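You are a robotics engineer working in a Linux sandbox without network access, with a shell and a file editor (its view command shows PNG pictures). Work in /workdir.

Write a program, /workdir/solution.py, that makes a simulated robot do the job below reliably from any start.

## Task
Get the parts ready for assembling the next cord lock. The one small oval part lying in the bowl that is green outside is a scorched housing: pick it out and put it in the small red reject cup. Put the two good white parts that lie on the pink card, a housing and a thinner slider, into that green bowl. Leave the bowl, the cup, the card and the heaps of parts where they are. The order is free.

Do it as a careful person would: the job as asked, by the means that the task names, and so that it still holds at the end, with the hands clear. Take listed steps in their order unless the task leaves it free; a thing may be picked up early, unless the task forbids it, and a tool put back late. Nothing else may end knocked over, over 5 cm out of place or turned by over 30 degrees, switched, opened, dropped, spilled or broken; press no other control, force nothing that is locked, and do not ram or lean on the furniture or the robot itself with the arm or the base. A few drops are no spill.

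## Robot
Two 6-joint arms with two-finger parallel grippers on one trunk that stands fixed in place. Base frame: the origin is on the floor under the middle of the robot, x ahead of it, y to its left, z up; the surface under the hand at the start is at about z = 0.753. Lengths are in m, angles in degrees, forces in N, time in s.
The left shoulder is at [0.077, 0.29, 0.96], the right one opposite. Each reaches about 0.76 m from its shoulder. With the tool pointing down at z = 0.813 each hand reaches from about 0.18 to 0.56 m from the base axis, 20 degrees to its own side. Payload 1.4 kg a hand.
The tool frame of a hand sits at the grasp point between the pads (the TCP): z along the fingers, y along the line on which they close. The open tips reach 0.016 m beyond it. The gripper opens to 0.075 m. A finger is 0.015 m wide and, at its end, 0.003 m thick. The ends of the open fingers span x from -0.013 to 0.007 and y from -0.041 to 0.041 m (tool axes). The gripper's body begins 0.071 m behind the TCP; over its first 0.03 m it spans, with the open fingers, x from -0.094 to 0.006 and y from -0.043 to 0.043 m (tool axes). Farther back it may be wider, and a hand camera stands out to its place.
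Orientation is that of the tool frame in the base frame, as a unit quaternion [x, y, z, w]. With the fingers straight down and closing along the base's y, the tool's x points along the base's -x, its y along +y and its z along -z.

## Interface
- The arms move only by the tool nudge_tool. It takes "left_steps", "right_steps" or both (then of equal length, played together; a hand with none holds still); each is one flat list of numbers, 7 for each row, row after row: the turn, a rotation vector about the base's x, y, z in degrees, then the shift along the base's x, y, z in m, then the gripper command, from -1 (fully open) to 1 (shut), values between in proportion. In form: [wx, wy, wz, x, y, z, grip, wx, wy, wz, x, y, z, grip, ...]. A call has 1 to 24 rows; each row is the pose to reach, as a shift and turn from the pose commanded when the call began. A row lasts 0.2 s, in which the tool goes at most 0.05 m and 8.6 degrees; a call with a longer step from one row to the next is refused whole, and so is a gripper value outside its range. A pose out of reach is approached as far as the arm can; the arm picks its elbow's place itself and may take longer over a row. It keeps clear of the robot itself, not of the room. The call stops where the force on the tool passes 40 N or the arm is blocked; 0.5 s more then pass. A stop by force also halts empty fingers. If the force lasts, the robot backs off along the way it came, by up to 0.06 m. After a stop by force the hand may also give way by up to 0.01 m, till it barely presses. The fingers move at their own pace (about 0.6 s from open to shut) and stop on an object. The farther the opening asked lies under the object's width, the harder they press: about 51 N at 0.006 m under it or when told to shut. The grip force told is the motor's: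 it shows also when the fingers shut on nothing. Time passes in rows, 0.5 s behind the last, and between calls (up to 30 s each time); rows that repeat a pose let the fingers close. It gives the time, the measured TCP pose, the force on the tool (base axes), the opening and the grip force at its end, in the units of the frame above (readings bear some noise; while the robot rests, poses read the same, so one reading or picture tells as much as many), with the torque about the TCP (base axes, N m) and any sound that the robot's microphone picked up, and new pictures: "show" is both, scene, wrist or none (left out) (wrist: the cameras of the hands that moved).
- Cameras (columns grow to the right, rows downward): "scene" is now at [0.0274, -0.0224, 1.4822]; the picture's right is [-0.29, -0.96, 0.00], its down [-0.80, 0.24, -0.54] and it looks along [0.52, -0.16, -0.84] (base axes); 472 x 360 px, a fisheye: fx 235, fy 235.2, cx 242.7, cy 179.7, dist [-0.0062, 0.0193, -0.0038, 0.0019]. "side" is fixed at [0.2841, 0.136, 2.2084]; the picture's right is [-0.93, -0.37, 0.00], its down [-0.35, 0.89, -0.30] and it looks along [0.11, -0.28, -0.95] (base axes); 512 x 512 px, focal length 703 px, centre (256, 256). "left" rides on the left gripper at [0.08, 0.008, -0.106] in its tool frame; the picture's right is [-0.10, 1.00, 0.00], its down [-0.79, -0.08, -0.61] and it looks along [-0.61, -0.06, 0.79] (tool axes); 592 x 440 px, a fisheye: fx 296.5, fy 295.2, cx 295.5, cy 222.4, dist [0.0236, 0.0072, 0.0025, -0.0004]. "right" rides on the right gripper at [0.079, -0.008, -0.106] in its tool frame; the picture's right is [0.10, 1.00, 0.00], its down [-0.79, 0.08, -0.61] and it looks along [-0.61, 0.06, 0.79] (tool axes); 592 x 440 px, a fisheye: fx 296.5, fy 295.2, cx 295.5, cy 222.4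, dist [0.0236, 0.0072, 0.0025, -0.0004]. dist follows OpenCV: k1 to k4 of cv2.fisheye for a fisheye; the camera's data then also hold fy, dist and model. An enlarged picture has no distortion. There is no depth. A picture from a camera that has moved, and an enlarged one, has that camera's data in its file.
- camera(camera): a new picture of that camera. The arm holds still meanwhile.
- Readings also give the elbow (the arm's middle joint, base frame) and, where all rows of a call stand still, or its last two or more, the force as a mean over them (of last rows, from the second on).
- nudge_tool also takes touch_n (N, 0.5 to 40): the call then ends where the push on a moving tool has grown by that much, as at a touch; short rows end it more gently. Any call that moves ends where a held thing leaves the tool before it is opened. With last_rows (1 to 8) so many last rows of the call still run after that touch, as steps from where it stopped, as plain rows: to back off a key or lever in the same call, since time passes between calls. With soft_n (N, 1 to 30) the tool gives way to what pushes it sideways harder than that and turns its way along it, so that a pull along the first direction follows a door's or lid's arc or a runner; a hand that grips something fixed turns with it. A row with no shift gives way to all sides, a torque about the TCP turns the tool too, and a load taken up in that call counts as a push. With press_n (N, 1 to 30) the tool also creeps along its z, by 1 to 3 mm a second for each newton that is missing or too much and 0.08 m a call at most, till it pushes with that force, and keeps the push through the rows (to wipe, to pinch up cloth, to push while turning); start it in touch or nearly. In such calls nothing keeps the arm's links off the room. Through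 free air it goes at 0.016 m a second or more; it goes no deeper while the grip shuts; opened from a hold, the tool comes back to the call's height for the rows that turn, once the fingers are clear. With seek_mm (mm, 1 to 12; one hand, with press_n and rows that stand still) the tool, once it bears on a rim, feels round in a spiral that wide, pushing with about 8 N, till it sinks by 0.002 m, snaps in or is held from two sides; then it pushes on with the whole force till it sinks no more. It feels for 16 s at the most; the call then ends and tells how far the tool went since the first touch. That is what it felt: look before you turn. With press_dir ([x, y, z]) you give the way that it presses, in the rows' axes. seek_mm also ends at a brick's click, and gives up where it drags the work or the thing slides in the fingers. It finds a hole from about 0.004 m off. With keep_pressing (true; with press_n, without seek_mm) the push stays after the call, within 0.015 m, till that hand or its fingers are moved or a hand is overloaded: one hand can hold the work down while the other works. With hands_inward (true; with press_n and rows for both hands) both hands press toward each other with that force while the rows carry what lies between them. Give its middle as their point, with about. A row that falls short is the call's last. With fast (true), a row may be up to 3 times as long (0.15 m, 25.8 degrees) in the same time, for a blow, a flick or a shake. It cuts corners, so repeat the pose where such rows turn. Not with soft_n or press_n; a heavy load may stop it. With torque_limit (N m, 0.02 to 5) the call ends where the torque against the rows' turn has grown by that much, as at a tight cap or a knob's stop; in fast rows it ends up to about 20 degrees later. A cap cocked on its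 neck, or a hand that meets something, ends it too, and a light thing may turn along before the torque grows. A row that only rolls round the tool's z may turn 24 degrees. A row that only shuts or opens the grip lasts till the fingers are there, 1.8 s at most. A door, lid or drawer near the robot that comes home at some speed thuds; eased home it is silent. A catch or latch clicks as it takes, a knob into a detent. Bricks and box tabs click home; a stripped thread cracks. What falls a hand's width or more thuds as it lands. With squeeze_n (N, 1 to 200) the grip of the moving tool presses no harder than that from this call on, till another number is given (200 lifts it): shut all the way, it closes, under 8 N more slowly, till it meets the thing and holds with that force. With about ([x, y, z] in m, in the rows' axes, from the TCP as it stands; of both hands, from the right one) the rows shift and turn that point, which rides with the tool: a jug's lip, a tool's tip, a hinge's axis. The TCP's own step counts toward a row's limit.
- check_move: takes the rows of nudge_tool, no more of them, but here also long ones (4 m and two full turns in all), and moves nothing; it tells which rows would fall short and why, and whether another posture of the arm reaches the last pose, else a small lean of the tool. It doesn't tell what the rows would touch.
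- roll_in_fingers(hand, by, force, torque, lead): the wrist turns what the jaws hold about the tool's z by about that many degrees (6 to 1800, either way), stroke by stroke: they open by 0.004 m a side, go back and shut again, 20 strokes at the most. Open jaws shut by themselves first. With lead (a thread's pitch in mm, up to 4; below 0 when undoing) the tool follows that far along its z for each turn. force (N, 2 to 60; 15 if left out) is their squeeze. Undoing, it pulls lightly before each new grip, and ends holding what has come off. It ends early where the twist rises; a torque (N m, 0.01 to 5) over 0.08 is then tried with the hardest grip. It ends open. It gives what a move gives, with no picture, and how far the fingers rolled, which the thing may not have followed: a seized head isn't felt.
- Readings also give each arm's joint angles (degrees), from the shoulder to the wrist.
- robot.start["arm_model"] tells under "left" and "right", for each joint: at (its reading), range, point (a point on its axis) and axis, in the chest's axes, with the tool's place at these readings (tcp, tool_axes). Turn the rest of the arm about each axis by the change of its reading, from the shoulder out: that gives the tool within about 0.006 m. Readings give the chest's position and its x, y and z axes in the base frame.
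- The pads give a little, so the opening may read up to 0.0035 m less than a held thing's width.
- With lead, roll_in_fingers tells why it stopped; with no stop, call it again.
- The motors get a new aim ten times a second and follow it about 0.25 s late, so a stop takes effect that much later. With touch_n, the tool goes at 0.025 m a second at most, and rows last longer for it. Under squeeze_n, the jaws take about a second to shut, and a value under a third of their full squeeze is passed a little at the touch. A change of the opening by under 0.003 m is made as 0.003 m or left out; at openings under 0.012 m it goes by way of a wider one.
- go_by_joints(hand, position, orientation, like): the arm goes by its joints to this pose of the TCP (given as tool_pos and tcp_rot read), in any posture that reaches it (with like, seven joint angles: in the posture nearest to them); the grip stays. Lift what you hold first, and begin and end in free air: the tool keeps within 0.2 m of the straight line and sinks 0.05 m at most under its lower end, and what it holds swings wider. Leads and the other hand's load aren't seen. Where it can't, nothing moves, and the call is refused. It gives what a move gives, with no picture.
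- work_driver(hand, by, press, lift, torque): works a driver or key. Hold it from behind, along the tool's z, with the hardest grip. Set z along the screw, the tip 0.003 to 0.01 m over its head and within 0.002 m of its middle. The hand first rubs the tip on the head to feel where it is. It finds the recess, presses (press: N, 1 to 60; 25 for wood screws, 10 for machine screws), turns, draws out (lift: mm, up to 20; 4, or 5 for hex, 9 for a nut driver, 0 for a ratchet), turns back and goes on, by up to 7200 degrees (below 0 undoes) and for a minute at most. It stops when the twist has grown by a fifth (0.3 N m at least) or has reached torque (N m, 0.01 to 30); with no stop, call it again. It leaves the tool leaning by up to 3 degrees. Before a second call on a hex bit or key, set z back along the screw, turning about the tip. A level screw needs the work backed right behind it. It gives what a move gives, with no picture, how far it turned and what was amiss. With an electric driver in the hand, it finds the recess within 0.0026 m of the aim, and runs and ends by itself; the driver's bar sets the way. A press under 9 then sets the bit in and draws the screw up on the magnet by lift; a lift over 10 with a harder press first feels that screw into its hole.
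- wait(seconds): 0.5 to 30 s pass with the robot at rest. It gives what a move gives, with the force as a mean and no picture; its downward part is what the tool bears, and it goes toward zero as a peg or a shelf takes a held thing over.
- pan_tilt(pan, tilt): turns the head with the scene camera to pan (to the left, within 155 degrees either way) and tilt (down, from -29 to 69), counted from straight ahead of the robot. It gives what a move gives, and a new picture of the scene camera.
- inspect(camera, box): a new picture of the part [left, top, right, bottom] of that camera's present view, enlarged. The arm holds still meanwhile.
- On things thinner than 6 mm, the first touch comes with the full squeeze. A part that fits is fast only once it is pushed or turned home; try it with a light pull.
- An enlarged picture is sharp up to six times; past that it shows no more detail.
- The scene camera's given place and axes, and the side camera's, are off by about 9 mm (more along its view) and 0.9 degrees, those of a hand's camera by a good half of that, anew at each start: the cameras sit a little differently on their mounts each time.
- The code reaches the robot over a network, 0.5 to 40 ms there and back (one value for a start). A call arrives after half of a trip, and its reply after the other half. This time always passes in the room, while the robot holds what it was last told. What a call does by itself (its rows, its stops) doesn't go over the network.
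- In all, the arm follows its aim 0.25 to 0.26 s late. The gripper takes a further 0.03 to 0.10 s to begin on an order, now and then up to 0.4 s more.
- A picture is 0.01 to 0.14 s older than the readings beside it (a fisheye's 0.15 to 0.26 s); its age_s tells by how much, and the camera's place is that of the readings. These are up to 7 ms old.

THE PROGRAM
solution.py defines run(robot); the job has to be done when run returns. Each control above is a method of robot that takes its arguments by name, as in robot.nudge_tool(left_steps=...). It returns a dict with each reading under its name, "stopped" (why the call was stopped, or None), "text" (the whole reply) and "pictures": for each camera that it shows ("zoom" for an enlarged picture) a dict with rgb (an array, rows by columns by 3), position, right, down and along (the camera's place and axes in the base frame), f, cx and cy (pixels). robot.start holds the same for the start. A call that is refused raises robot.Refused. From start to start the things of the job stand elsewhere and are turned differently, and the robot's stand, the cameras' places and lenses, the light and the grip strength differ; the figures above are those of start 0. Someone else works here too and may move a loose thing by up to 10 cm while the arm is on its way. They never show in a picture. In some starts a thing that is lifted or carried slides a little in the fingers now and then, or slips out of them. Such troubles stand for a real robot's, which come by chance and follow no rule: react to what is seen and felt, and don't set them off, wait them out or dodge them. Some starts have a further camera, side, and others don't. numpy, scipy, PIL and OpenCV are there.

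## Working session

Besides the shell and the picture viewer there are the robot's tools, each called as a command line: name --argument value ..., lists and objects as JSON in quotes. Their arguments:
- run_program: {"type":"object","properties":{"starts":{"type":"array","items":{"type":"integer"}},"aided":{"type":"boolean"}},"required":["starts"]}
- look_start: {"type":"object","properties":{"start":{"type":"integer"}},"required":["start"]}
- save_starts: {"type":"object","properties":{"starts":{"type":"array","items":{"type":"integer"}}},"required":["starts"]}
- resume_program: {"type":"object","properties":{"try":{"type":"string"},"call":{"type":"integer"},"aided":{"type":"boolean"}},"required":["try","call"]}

Start 0 reads:
time_s: 0.0
left_tool_pos: [0.3052, 0.1362, 0.9943]
left_tcp_rot: [-0.001, 1.0, -0.001, 0.001]
left_contact_force: [0.4, 0.5, 0.3]
left_ft_torque: [-0.02, 0.01, 0.02]
left_opening: 0.075
left_gripper_force: 0.0
left_joint angles: [29.5, 13.2, 0.0, 86.6, 80.1, 89.9, 29.6]
left_elbow: [0.13, 0.261, 1.2169]
right_tool_pos: [0.2856, -0.1718, 0.9942]
right_tcp_rot: [-0.001, 1.0, 0.003, -0.001]
right_contact_force: [0.8, -0.3, 0.2]
right_ft_torque: [0.03, 0.0, -0.03]
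right_opening: 0.075
right_gripper_force: 0.0
right_joint angles: [25.2, 5.7, 0.0, 95.4, 78.8, 89.6, 25.1]
right_elbow: [0.102, -0.2798, 1.2229]
chest position: [0.0001, 0.0002, 0.96]
chest axes: [[1.0, 0.0004, 0.0], [-0.0004, 1.0, 0.0], [0.0, 0.0, 1.0]]
head pan, tilt: [-16.9, 57.2]
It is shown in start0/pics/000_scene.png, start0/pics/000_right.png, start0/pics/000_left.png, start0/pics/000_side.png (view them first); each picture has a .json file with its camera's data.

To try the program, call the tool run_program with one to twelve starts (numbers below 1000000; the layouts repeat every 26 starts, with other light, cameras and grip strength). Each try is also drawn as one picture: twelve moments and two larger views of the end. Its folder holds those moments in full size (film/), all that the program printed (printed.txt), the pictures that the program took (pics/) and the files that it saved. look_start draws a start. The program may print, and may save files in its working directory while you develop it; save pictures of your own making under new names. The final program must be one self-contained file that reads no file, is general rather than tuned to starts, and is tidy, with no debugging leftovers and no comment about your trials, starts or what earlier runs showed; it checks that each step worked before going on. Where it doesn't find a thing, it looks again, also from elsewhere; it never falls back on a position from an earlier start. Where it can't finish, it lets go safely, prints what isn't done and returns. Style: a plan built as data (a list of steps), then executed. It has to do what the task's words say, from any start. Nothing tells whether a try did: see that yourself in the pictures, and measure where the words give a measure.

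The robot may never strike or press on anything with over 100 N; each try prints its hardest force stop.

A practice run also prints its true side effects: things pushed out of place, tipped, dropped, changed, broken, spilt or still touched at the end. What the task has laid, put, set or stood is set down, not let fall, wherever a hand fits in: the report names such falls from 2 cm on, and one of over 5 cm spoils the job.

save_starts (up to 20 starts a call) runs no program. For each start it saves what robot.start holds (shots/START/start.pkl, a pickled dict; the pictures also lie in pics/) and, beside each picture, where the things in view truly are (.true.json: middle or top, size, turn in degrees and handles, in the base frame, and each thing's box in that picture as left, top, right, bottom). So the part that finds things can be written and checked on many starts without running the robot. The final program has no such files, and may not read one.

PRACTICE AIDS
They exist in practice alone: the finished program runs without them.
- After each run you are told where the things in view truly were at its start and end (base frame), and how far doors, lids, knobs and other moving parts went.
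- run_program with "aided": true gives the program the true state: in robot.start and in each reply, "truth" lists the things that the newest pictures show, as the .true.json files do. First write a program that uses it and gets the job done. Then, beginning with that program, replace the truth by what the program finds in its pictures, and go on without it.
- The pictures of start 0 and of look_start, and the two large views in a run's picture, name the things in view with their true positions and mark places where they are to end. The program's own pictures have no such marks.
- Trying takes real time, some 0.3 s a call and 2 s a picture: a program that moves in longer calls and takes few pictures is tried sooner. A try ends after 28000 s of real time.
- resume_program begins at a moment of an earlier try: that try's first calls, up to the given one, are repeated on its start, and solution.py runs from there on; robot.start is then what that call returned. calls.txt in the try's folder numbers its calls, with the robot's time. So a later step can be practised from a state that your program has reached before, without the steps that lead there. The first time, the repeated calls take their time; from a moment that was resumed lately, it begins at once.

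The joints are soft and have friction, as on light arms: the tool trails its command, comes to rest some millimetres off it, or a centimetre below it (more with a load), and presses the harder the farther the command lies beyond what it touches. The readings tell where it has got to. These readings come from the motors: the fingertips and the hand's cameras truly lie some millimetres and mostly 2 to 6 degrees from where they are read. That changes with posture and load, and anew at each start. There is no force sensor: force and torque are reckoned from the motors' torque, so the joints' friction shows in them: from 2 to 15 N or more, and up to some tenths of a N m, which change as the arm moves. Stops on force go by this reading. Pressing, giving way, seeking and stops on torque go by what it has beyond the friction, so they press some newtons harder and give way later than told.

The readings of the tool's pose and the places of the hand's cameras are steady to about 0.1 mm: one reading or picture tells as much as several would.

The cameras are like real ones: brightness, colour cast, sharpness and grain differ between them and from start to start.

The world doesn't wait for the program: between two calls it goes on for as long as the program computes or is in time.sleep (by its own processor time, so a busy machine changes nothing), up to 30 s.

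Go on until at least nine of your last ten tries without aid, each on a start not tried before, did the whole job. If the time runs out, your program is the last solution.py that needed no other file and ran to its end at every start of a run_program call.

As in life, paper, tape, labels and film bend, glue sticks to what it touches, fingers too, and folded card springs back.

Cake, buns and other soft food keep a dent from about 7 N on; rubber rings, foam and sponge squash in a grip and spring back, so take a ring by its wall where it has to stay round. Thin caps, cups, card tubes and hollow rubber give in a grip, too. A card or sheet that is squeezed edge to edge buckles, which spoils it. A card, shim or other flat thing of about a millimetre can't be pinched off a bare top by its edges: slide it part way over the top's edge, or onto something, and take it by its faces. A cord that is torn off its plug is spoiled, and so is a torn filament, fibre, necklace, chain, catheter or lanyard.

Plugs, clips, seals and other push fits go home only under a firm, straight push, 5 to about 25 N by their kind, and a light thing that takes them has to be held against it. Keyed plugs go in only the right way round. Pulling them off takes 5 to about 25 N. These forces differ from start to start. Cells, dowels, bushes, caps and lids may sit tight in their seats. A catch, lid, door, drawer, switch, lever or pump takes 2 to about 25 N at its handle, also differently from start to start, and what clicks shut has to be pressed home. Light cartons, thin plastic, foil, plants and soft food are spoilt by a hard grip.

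```bash
cd /workdir; ls -laR . | head -50; cat start0/pics/*.json; nproc; python3 -c "import cv2, scipy, numpy; print(cv2.__version__, scipy.__version__, numpy.__version__)"
```

```text
.:
total 16
drwxr-xr-x  4 agent agent 4096 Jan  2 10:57 .
drwxr-xr-x 22 root  root  4096 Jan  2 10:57 ..
drwxr-xr-x  2 agent agent 4096 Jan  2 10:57 pics
drwxr-xr-x  3 agent agent 4096 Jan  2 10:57 start0

./pics:
total 8
drwxr-xr-x 2 agent agent 4096 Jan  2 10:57 .
drwxr-xr-x 4 agent agent 4096 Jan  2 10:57 ..

./start0:
total 12
drwxr-xr-x 3 agent agent 4096 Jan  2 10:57 .
drwxr-xr-x 4 agent agent 4096 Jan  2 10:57 ..
drwxr-xr-x 2 agent agent 4096 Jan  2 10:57 pics

./start0/pics:
total 1384
drwxr-xr-x 2 agent agent   4096 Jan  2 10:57 .
drwxr-xr-x 3 agent agent   4096 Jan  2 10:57 ..
-rw-r--r-- 1 agent agent    276 Jan  1  1970 000_left.json
-rw-r--r-- 1 agent agent 379056 Jan  1  1970 000_left.png
-rw-r--r-- 1 agent agent    274 Jan  1  1970 000_right.json
-rw-r--r-- 1 agent agent 400600 Jan  1  1970 000_right.png
-rw-r--r-- 1 agent agent    275 Jan  1  1970 000_scene.json
-rw-r--r-- 1 agent agent 205896 Jan  1  1970 000_scene.png
-rw-r--r-- 1 agent agent    198 Jan  1  1970 000_side.json
-rw-r--r-- 1 agent agent 399319 Jan  1  1970 000_side.png
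{"position": [0.2243, 0.1449, 1.1011], "right": [0.0956, 0.9954, -0.0024], "down": [0.7867, -0.0741, 0.6129], "along": [0.6099, -0.0605, -0.7902], "f": 296.5, "cx": 295.5, "cy": 222.4, "fy": 295.2, "dist": [0.0236, 0.0072, 0.0025, -0.0004], "model": "fisheye", "age_s": 0.229}{"position": [0.2062, -0.1813, 1.1011], "right": [-0.0989, 0.9951, 0.0071], "down": [0.7886, 0.074, 0.6105], "along": [0.6069, 0.0661, -0.7921], "f": 296.5, "cx": 295.5, "cy": 222.4, "fy": 295.2, "dist": [0.0236, 0.0072, 0.0025, -0.0004], "model": "fisheye", "age_s": 0.204}{"position": [0.0274, -0.0224, 1.4822], "right": [-0.291, -0.9567, 0.0], "down": [-0.804, 0.2445, -0.5421], "along": [0.5186, -0.1577, -0.8403], "f": 235.0, "cx": 242.7, "cy": 179.7, "fy": 235.2, "dist": [-0.0062, 0.0193, -0.0038, 0.0019], "model": "fisheye", "age_s": 0.204}{"position": [0.2841, 0.136, 2.2084], "right": [-0.9302, -0.3671, 0.0], "down": [-0.3501, 0.8872, -0.3005], "along": [0.1103, -0.2796, -0.9538], "f": 703.4, "cx": 256.0, "cy": 256.0, "age_s": 0.059}2
4.12.0 1.16.1 2.3.5
```

View /workdir/start0/pics/000_scene.png

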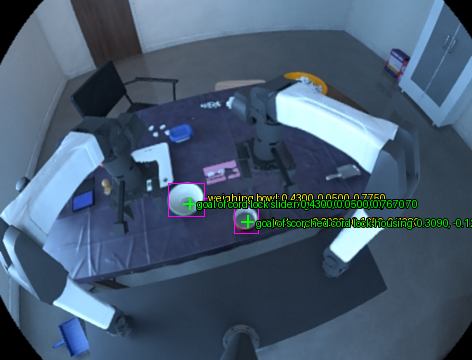

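View /workdir/start0/pics/000_right.png

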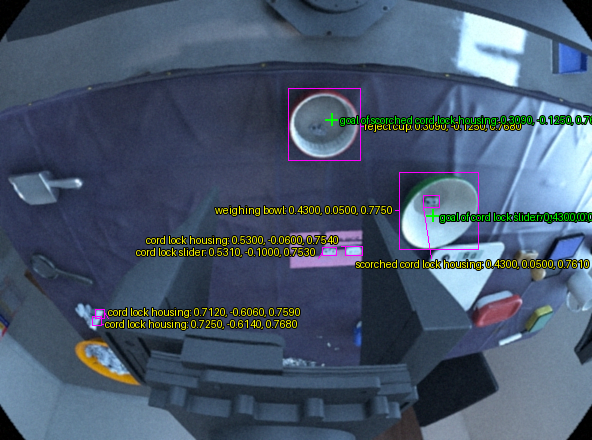

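View /workdir/start0/pics/000_left.png

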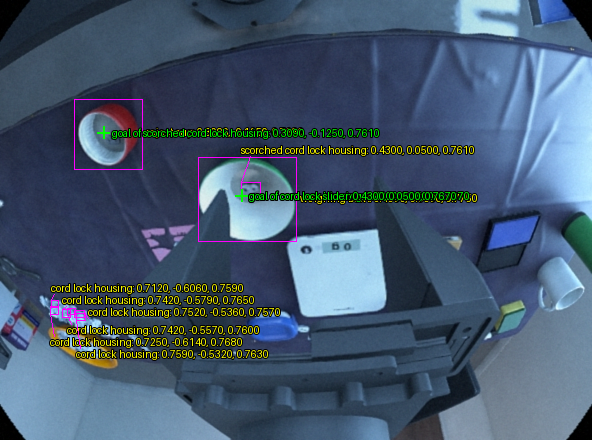

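View /workdir/start0/pics/000_side.png

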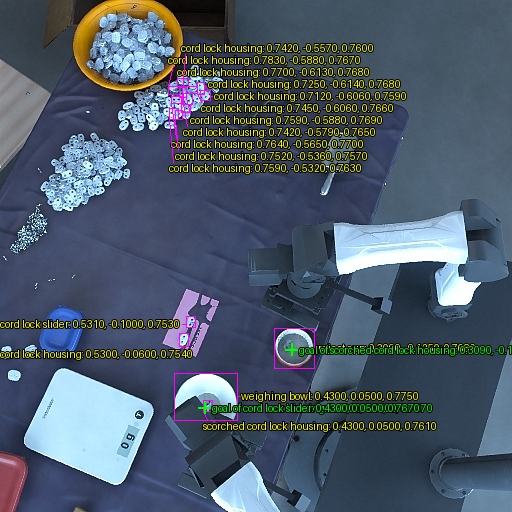

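save_starts --starts '[0,1,2,3,4,5,6,7,8,9,10,11,12,13,14,15,16,17,18,19]'

```text
shots/0: start.pkl, pics/000_scene.true.json, pics/000_right.true.json, pics/000_left.true.json, pics/000_side.true.json
shots/1: start.pkl, pics/000_scene.true.json, pics/000_right.true.json, pics/000_left.true.json, pics/000_side.true.json
shots/2: start.pkl, pics/000_scene.true.json, pics/000_right.true.json, pics/000_left.true.json, pics/000_side.true.json
shots/3: start.pkl, pics/000_scene.true.json, pics/000_right.true.json, pics/000_left.true.json, pics/000_side.true.json
shots/4: start.pkl, pics/000_scene.true.json, pics/000_right.true.json, pics/000_left.true.json, pics/000_side.true.json
shots/5: start.pkl, pics/000_scene.true.json, pics/000_right.true.json, pics/000_left.true.json, pics/000_side.true.json
shots/6: start.pkl, pics/000_scene.true.json, pics/000_right.true.json, pics/000_left.true.json, pics/000_side.true.json
shots/7: start.pkl, pics/000_scene.true.json, pics/000_right.true.json, pics/000_left.true.json, pics/000_side.true.json
shots/8: start.pkl, pics/000_scene.true.json, pics/000_right.true.json, pics/000_left.true.json, pics/000_side.true.json
shots/9: start.pkl, pics/000_scene.true.json, pics/000_right.true.json, pics/000_left.true.json, pics/000_side.true.json
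shots/10: start.pkl, pics/000_scene.true.json, pics/000_right.true.json, pics/000_left.true.json, pics/000_side.true.json
shots/11: start.pkl, pics/000_scene.true.json, pics/000_right.true.json, pics/000_left.true.json, pics/000_side.true.json
shots/12: start.pkl, pics/000_scene.true.json, pics/000_right.true.json, pics/000_left.true.json, pics/000_side.true.json
shots/13: start.pkl, pics/000_scene.true.json, pics/000_right.true.json, pics/000_left.true.json, pics/000_side.true.json
shots/14: start.pkl, pics/000_scene.true.json, pics/000_right.true.json, pics/000_left.true.json, pics/000_side.true.json
shots/15: start.pkl, pics/000_scene.true.json, pics/000_right.true.json, pics/000_left.true.json, pics/000_side.true.json
shots/16: start.pkl, pics/000_scene.true.json, pics/000_right.true.json, pics/000_left.true.json, pics/000_side.true.json
shots/17: start.pkl, pics/000_scene.true.json, pics/000_right.true.json, pics/000_left.true.json, pics/000_side.true.json
shots/18: start.pkl, pics/000_scene.true.json, pics/000_right.true.json, pics/000_left.true.json, pics/000_side.true.json
shots/19: start.pkl, pics/000_scene.true.json, pics/000_right.true.json, pics/000_left.true.json, pics/000_side.true.json
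```

```bash
cd /workdir; ls shots/1/pics; cat shots/0/pics/000_right.true.json; echo; python3 -c "
import pickle
s=pickle.load(open('shots/0/start.pkl','rb'))
for k,v in s.items():
    if k=='pictures':
        for c,p in v.items(): print(c,{a:(b if a!='rgb' else b.shape) for a,b in p.items()})
    else: print(k,':',v)
"
```

```text
000_left.json
000_left.png
000_left.true.json
000_right.json
000_right.png
000_right.true.json
000_scene.json
000_scene.png
000_scene.true.json
000_side.json
000_side.png
000_side.true.json
{"time_s": 0.0, "things": [{"name": "scorched cord lock housing", "centre": [0.43, 0.05, 0.761], "size": [0.026, 0.017, 0.006], "yaw": 90.0, "tilt": 0, "foot_top_z": [0.758, 0.764], "box": [423, 195, 439, 207]}, {"name": "reject cup", "centre": [0.309, -0.125, 0.768], "size": [0.08, 0.078, 0.036], "yaw": 66.0, "tilt": 0, "foot_top_z": [0.75, 0.786], "box": [288, 88, 360, 160]}, {"name": "cord lock housing", "centre": [0.53, -0.06, 0.754], "size": [0.026, 0.017, 0.006], "yaw": 90.0, "tilt": 0, "foot_top_z": [0.751, 0.758], "box": [345, 246, 362, 255]}, {"name": "weighing bowl", "centre": [0.43, 0.05, 0.775], "size": [0.125, 0.123, 0.05], "yaw": 90.0, "tilt": 0, "foot_top_z": [0.75, 0.8], "box": [399, 172, 478, 249]}, {"name": "cord lock slider", "centre": [0.531, -0.1, 0.753], "size": [0.023, 0.014, 0.004], "yaw": 90.0, "tilt": 0, "foot_top_z": [0.751, 0.755], "box": [322, 247, 336, 255]}, {"name": "cord lock housing", "centre": [0.77, -0.613, 0.768], "size": [0.026, 0.017, 0.006], "yaw": 10.0, "tilt": 157, "foot_top_z": [0.759, 0.777]}, {"name": "cord lock housing", "centre": [0.745, -0.606, 0.766], "size": [0.026, 0.017, 0.006], "yaw": -152.0, "tilt": 180, "foot_top_z": [0.763, 0.769]}, {"name": "cord lock housing", "centre": [0.759, -0.588, 0.769], "size":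 [0.026, 0.017, 0.006], "yaw": 123.0, "tilt": 32, "foot_top_z": [0.759, 0.779]}, {"name": "cord lock housing", "centre": [0.783, -0.588, 0.767], "size": [0.026, 0.017, 0.006], "yaw": 174.0, "tilt": 24, "foot_top_z": [0.759, 0.774]}, {"name": "cord lock housing", "centre": [0.742, -0.579, 0.765], "size": [0.026, 0.017, 0.006], "yaw": 139.0, "tilt": 154, "foot_top_z": [0.756, 0.773]}, {"name": "cord lock housing", "centre": [0.712, -0.606, 0.759], "size": [0.026, 0.017, 0.006], "yaw": -32.0, "tilt": 154, "foot_top_z": [0.75, 0.767], "box": [95, 309, 104, 318]}, {"name": "cord lock housing", "centre": [0.764, -0.565, 0.77], "size": [0.026, 0.017, 0.006], "yaw": 23.0, "tilt": 33, "foot_top_z": [0.762, 0.777]}, {"name": "cord lock housing", "centre": [0.752, -0.536, 0.757], "size": [0.026, 0.017, 0.006], "yaw": -139.0, "tilt": 24, "foot_top_z": [0.748, 0.766]}, {"name": "cord lock housing", "centre": [0.742, -0.557, 0.76], "size": [0.026, 0.017, 0.006], "yaw": 6.0, "tilt": 179, "foot_top_z": [0.756, 0.763]}, {"name": "cord lock housing", "centre": [0.725, -0.614, 0.768], "size": [0.026, 0.017, 0.006], "yaw": 114.0, "tilt": 25, "foot_top_z": [0.759, 0.778], "box": [92, 316, 101, 325]}, {"name": "cord lock housing", "centre": [0.759, -0.532, 0.763], "size": [0.026, 0.017, 0.006], "yaw": -93.0, "tilt": 156, "foot_top_z": [0.755, 0.772]}]}
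stopped : None
text : time_s: 0.0
left_tool_pos: [0.3052, 0.1362, 0.9943]
left_tcp_rot: [-0.001, 1.0, -0.001, 0.001]
left_contact_force: [0.4, 0.5, 0.3]
left_ft_torque: [-0.02, 0.01, 0.02]
left_opening: 0.075
left_gripper_force: 0.0
left_joint angles: [29.5, 13.2, 0.0, 86.6, 80.1, 89.9, 29.6]
left_elbow: [0.13, 0.261, 1.2169]
right_tool_pos: [0.2856, -0.1718, 0.9942]
right_tcp_rot: [-0.001, 1.0, 0.003, -0.001]
right_contact_force: [0.8, -0.3, 0.2]
right_ft_torque: [0.03, 0.0, -0.03]
right_opening: 0.075
right_gripper_force: 0.0
right_joint angles: [25.2, 5.7, 0.0, 95.4, 78.8, 89.6, 25.1]
right_elbow: [0.102, -0.2798, 1.2229]
chest position: [0.0001, 0.0002, 0.96]
chest axes: [[1.0, 0.0004, 0.0], [-0.0004, 1.0, 0.0], [0.0, 0.0, 1.0]]
head pan, tilt: [-16.9, 57.2]
time_s : 0.0
left_tool_pos : [0.3052, 0.1362, 0.9943]
left_tcp_rot : [-0.001, 1.0, -0.001, 0.001]
left_contact_force : [0.4, 0.5, 0.3]
left_ft_torque : [-0.02, 0.01, 0.02]
left_opening : 0.075
left_gripper_force : 0.0
left_joint angles : [29.5, 13.2, 0.0, 86.6, 80.1, 89.9, 29.6]
left_elbow : [0.13, 0.261, 1.2169]
right_tool_pos : [0.2856, -0.1718, 0.9942]
right_tcp_rot : [-0.001, 1.0, 0.003, -0.001]
right_contact_force : [0.8, -0.3, 0.2]
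right_ft_torque : [0.03, 0.0, -0.03]
right_opening : 0.075
right_gripper_force : 0.0
right_joint angles : [25.2, 5.7, 0.0, 95.4, 78.8, 89.6, 25.1]
right_elbow : [0.102, -0.2798, 1.2229]
chest position : [0.0001, 0.0002, 0.96]
chest axes : [[1.0, 0.0004, 0.0], [-0.0004, 1.0, 0.0], [0.0, 0.0, 1.0]]
head pan, tilt : [-16.9, 57.2]
scene {'position': array([ 0.0274, -0.0224,  1.4822]), 'right': array([-0.291 , -0.9567,  0.    ]), 'down': array([-0.804 ,  0.2445, -0.5421]), 'along': array([ 0.5186, -0.1577, -0.8403]), 'f': 235.0, 'cx': 242.7, 'cy': 179.7, 'fy': 235.2, 'dist': array([-0.0062,  0.0193, -0.0038,  0.0019]), 'model': 'fisheye', 'age_s': 0.204, 'rgb': (360, 472, 3)}
right {'position': array([ 0.2062, -0.1813,  1.1011]), 'right': array([-0.0989,  0.9951,  0.0071]), 'down': array([0.7886, 0.074 , 0.6105]), 'along': array([ 0.6069,  0.0661, -0.7921]), 'f': 296.5, 'cx': 295.5, 'cy': 222.4, 'fy': 295.2, 'dist': array([ 0.0236,  0.0072,  0.0025, -0.0004]), 'model': 'fisheye', 'age_s': 0.204, 'rgb': (440, 592, 3)}
left {'position': array([0.2243, 0.1449, 1.1011]), 'right': array([ 0.0956,  0.9954, -0.0024]), 'down': array([ 0.7867, -0.0741,  0.6129]), 'along': array([ 0.6099, -0.0605, -0.7902]), 'f': 296.5, 'cx': 295.5, 'cy': 222.4, 'fy': 295.2, 'dist': array([ 0.0236,  0.0072,  0.0025, -0.0004]), 'model': 'fisheye', 'age_s': 0.229, 'rgb': (440, 592, 3)}
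side {'position': array([0.2841, 0.136 , 2.2084]), 'right': array([-0.9302, -0.3671,  0.    ]), 'down': array([-0.3501,  0.8872, -0.3005]), 'along': array([ 0.1103, -0.2796, -0.9538]), 'f': 703.4, 'cx': 256.0, 'cy': 256.0, 'age_s': 0.059, 'rgb': (512, 512, 3)}
arm_model : {'left': {'at': [29.51, 13.19, 0.0, 86.57, 80.11, 89.9, 29.57], 'range': [[-148.0, 173.0], [-88.0, 118.0], [0.0, 0.0], [2.0, 175.0], [-88.0, 88.0], [2.0, 178.0], [-118.0, 118.0]], 'point': [[0.06, 0.3, -0.0409], [0.0774, 0.2901, 0.0], [0.0774, 0.2901, 0.0], [0.1298, 0.2605, 0.257], [0.3488, 0.1365, 0.2746], [0.3833, 0.117, 0.2007], [0.349, 0.1364, 0.1653]], 'axis': [[0.0, 0.0, -1.0], [0.4926, 0.8703, 0.0], [0.0, 0.0, 0.0], [0.4926, 0.8703, 0.0], [0.4926, 0.8703, 0.0], [0.8703, -0.4926, 0.0022], [-0.001, 0.0026, 1.0]], 'slides': [False, False, False, False, False, False, False], 'tcp': [0.3051, 0.136, 0.0343], 'tool_axes': [[-1.0, -0.001, -0.001], [-0.001, 1.0, -0.0026], [0.001, -0.0026, -1.0]]}, 'right': {'at': [25.18, 5.68, 0.0, 95.45, 78.84, 89.6, 25.15], 'range': [[-148.0, 173.0], [-88.0, 118.0], [0.0, 0.0], [2.0, 175.0], [-88.0, 88.0], [2.0, 178.0], [-118.0, 118.0]], 'point': [[0.06, -0.3, -0.0409], [0.0781, -0.2915, 0.0], [0.0781, -0.2915, 0.0], [0.1017, -0.2804, 0.2627], [0.3297, -0.1731, 0.2743], [0.3655, -0.1563, 0.2003], [0.3297, -0.1729, 0.165]], 'axis': [[0.0, 0.0, 1.0], [-0.4255, 0.9049, 0.0], [0.0, 0.0, 0.0], [-0.4255, 0.9049, 0.0], [-0.4255, 0.9049, 0.0], [-0.9049, -0.4255, -0.0006], [-0.0024, 0.0065, -1.0]], 'slides': [False, False, False, False, False, False, False], 'tcp': [0.2854, -0.1721, 0.0341], 'tool_axes': [[-1.0, -0.0007, 0.0024], [-0.0007, 1.0, 0.0065], [-0.0024, 0.0065, -1.0]]}}
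```

save_starts --starts '[20,21,22,23,24,25,26,27,28,29,30,31,32,33,34,35,36,37,38,39]'

```text
shots/20: start.pkl, pics/000_scene.true.json, pics/000_right.true.json, pics/000_left.true.json, pics/000_side.true.json
shots/21: start.pkl, pics/000_scene.true.json, pics/000_right.true.json, pics/000_left.true.json, pics/000_side.true.json
shots/22: start.pkl, pics/000_scene.true.json, pics/000_right.true.json, pics/000_left.true.json, pics/000_side.true.json
shots/23: start.pkl, pics/000_scene.true.json, pics/000_right.true.json, pics/000_left.true.json, pics/000_side.true.json
shots/24: start.pkl, pics/000_scene.true.json, pics/000_right.true.json, pics/000_left.true.json, pics/000_side.true.json
shots/25: start.pkl, pics/000_scene.true.json, pics/000_right.true.json, pics/000_left.true.json, pics/000_side.true.json
shots/26: start.pkl, pics/000_scene.true.json, pics/000_right.true.json, pics/000_left.true.json, pics/000_side.true.json
shots/27: start.pkl, pics/000_scene.true.json, pics/000_right.true.json, pics/000_left.true.json, pics/000_side.true.json
shots/28: start.pkl, pics/000_scene.true.json, pics/000_right.true.json, pics/000_left.true.json, pics/000_side.true.json
shots/29: start.pkl, pics/000_scene.true.json, pics/000_right.true.json, pics/000_left.true.json, pics/000_side.true.json
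shots/30: start.pkl, pics/000_scene.true.json, pics/000_right.true.json, pics/000_left.true.json, pics/000_side.true.json
shots/31: start.pkl, pics/000_scene.true.json, pics/000_right.true.json, pics/000_left.true.json, pics/000_side.true.json
shots/32: start.pkl, pics/000_scene.true.json, pics/000_right.true.json, pics/000_left.true.json, pics/000_side.true.json
shots/33: start.pkl, pics/000_scene.true.json, pics/000_right.true.json, pics/000_left.true.json, pics/000_side.true.json
shots/34: start.pkl, pics/000_scene.true.json, pics/000_right.true.json, pics/000_left.true.json, pics/000_side.true.json
shots/35: start.pkl, pics/000_scene.true.json, pics/000_right.true.json, pics/000_left.true.json, pics/000_side.true.json
shots/36: start.pkl, pics/000_scene.true.json, pics/000_right.true.json, pics/000_left.true.json, pics/000_side.true.json
shots/37: start.pkl, pics/000_scene.true.json, pics/000_right.true.json, pics/000_left.true.json, pics/000_side.true.json
shots/38: start.pkl, pics/000_scene.true.json, pics/000_right.true.json, pics/000_left.true.json, pics/000_side.true.json
shots/39: start.pkl, pics/000_scene.true.json, pics/000_right.true.json, pics/000_left.true.json, pics/000_side.true.json
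```

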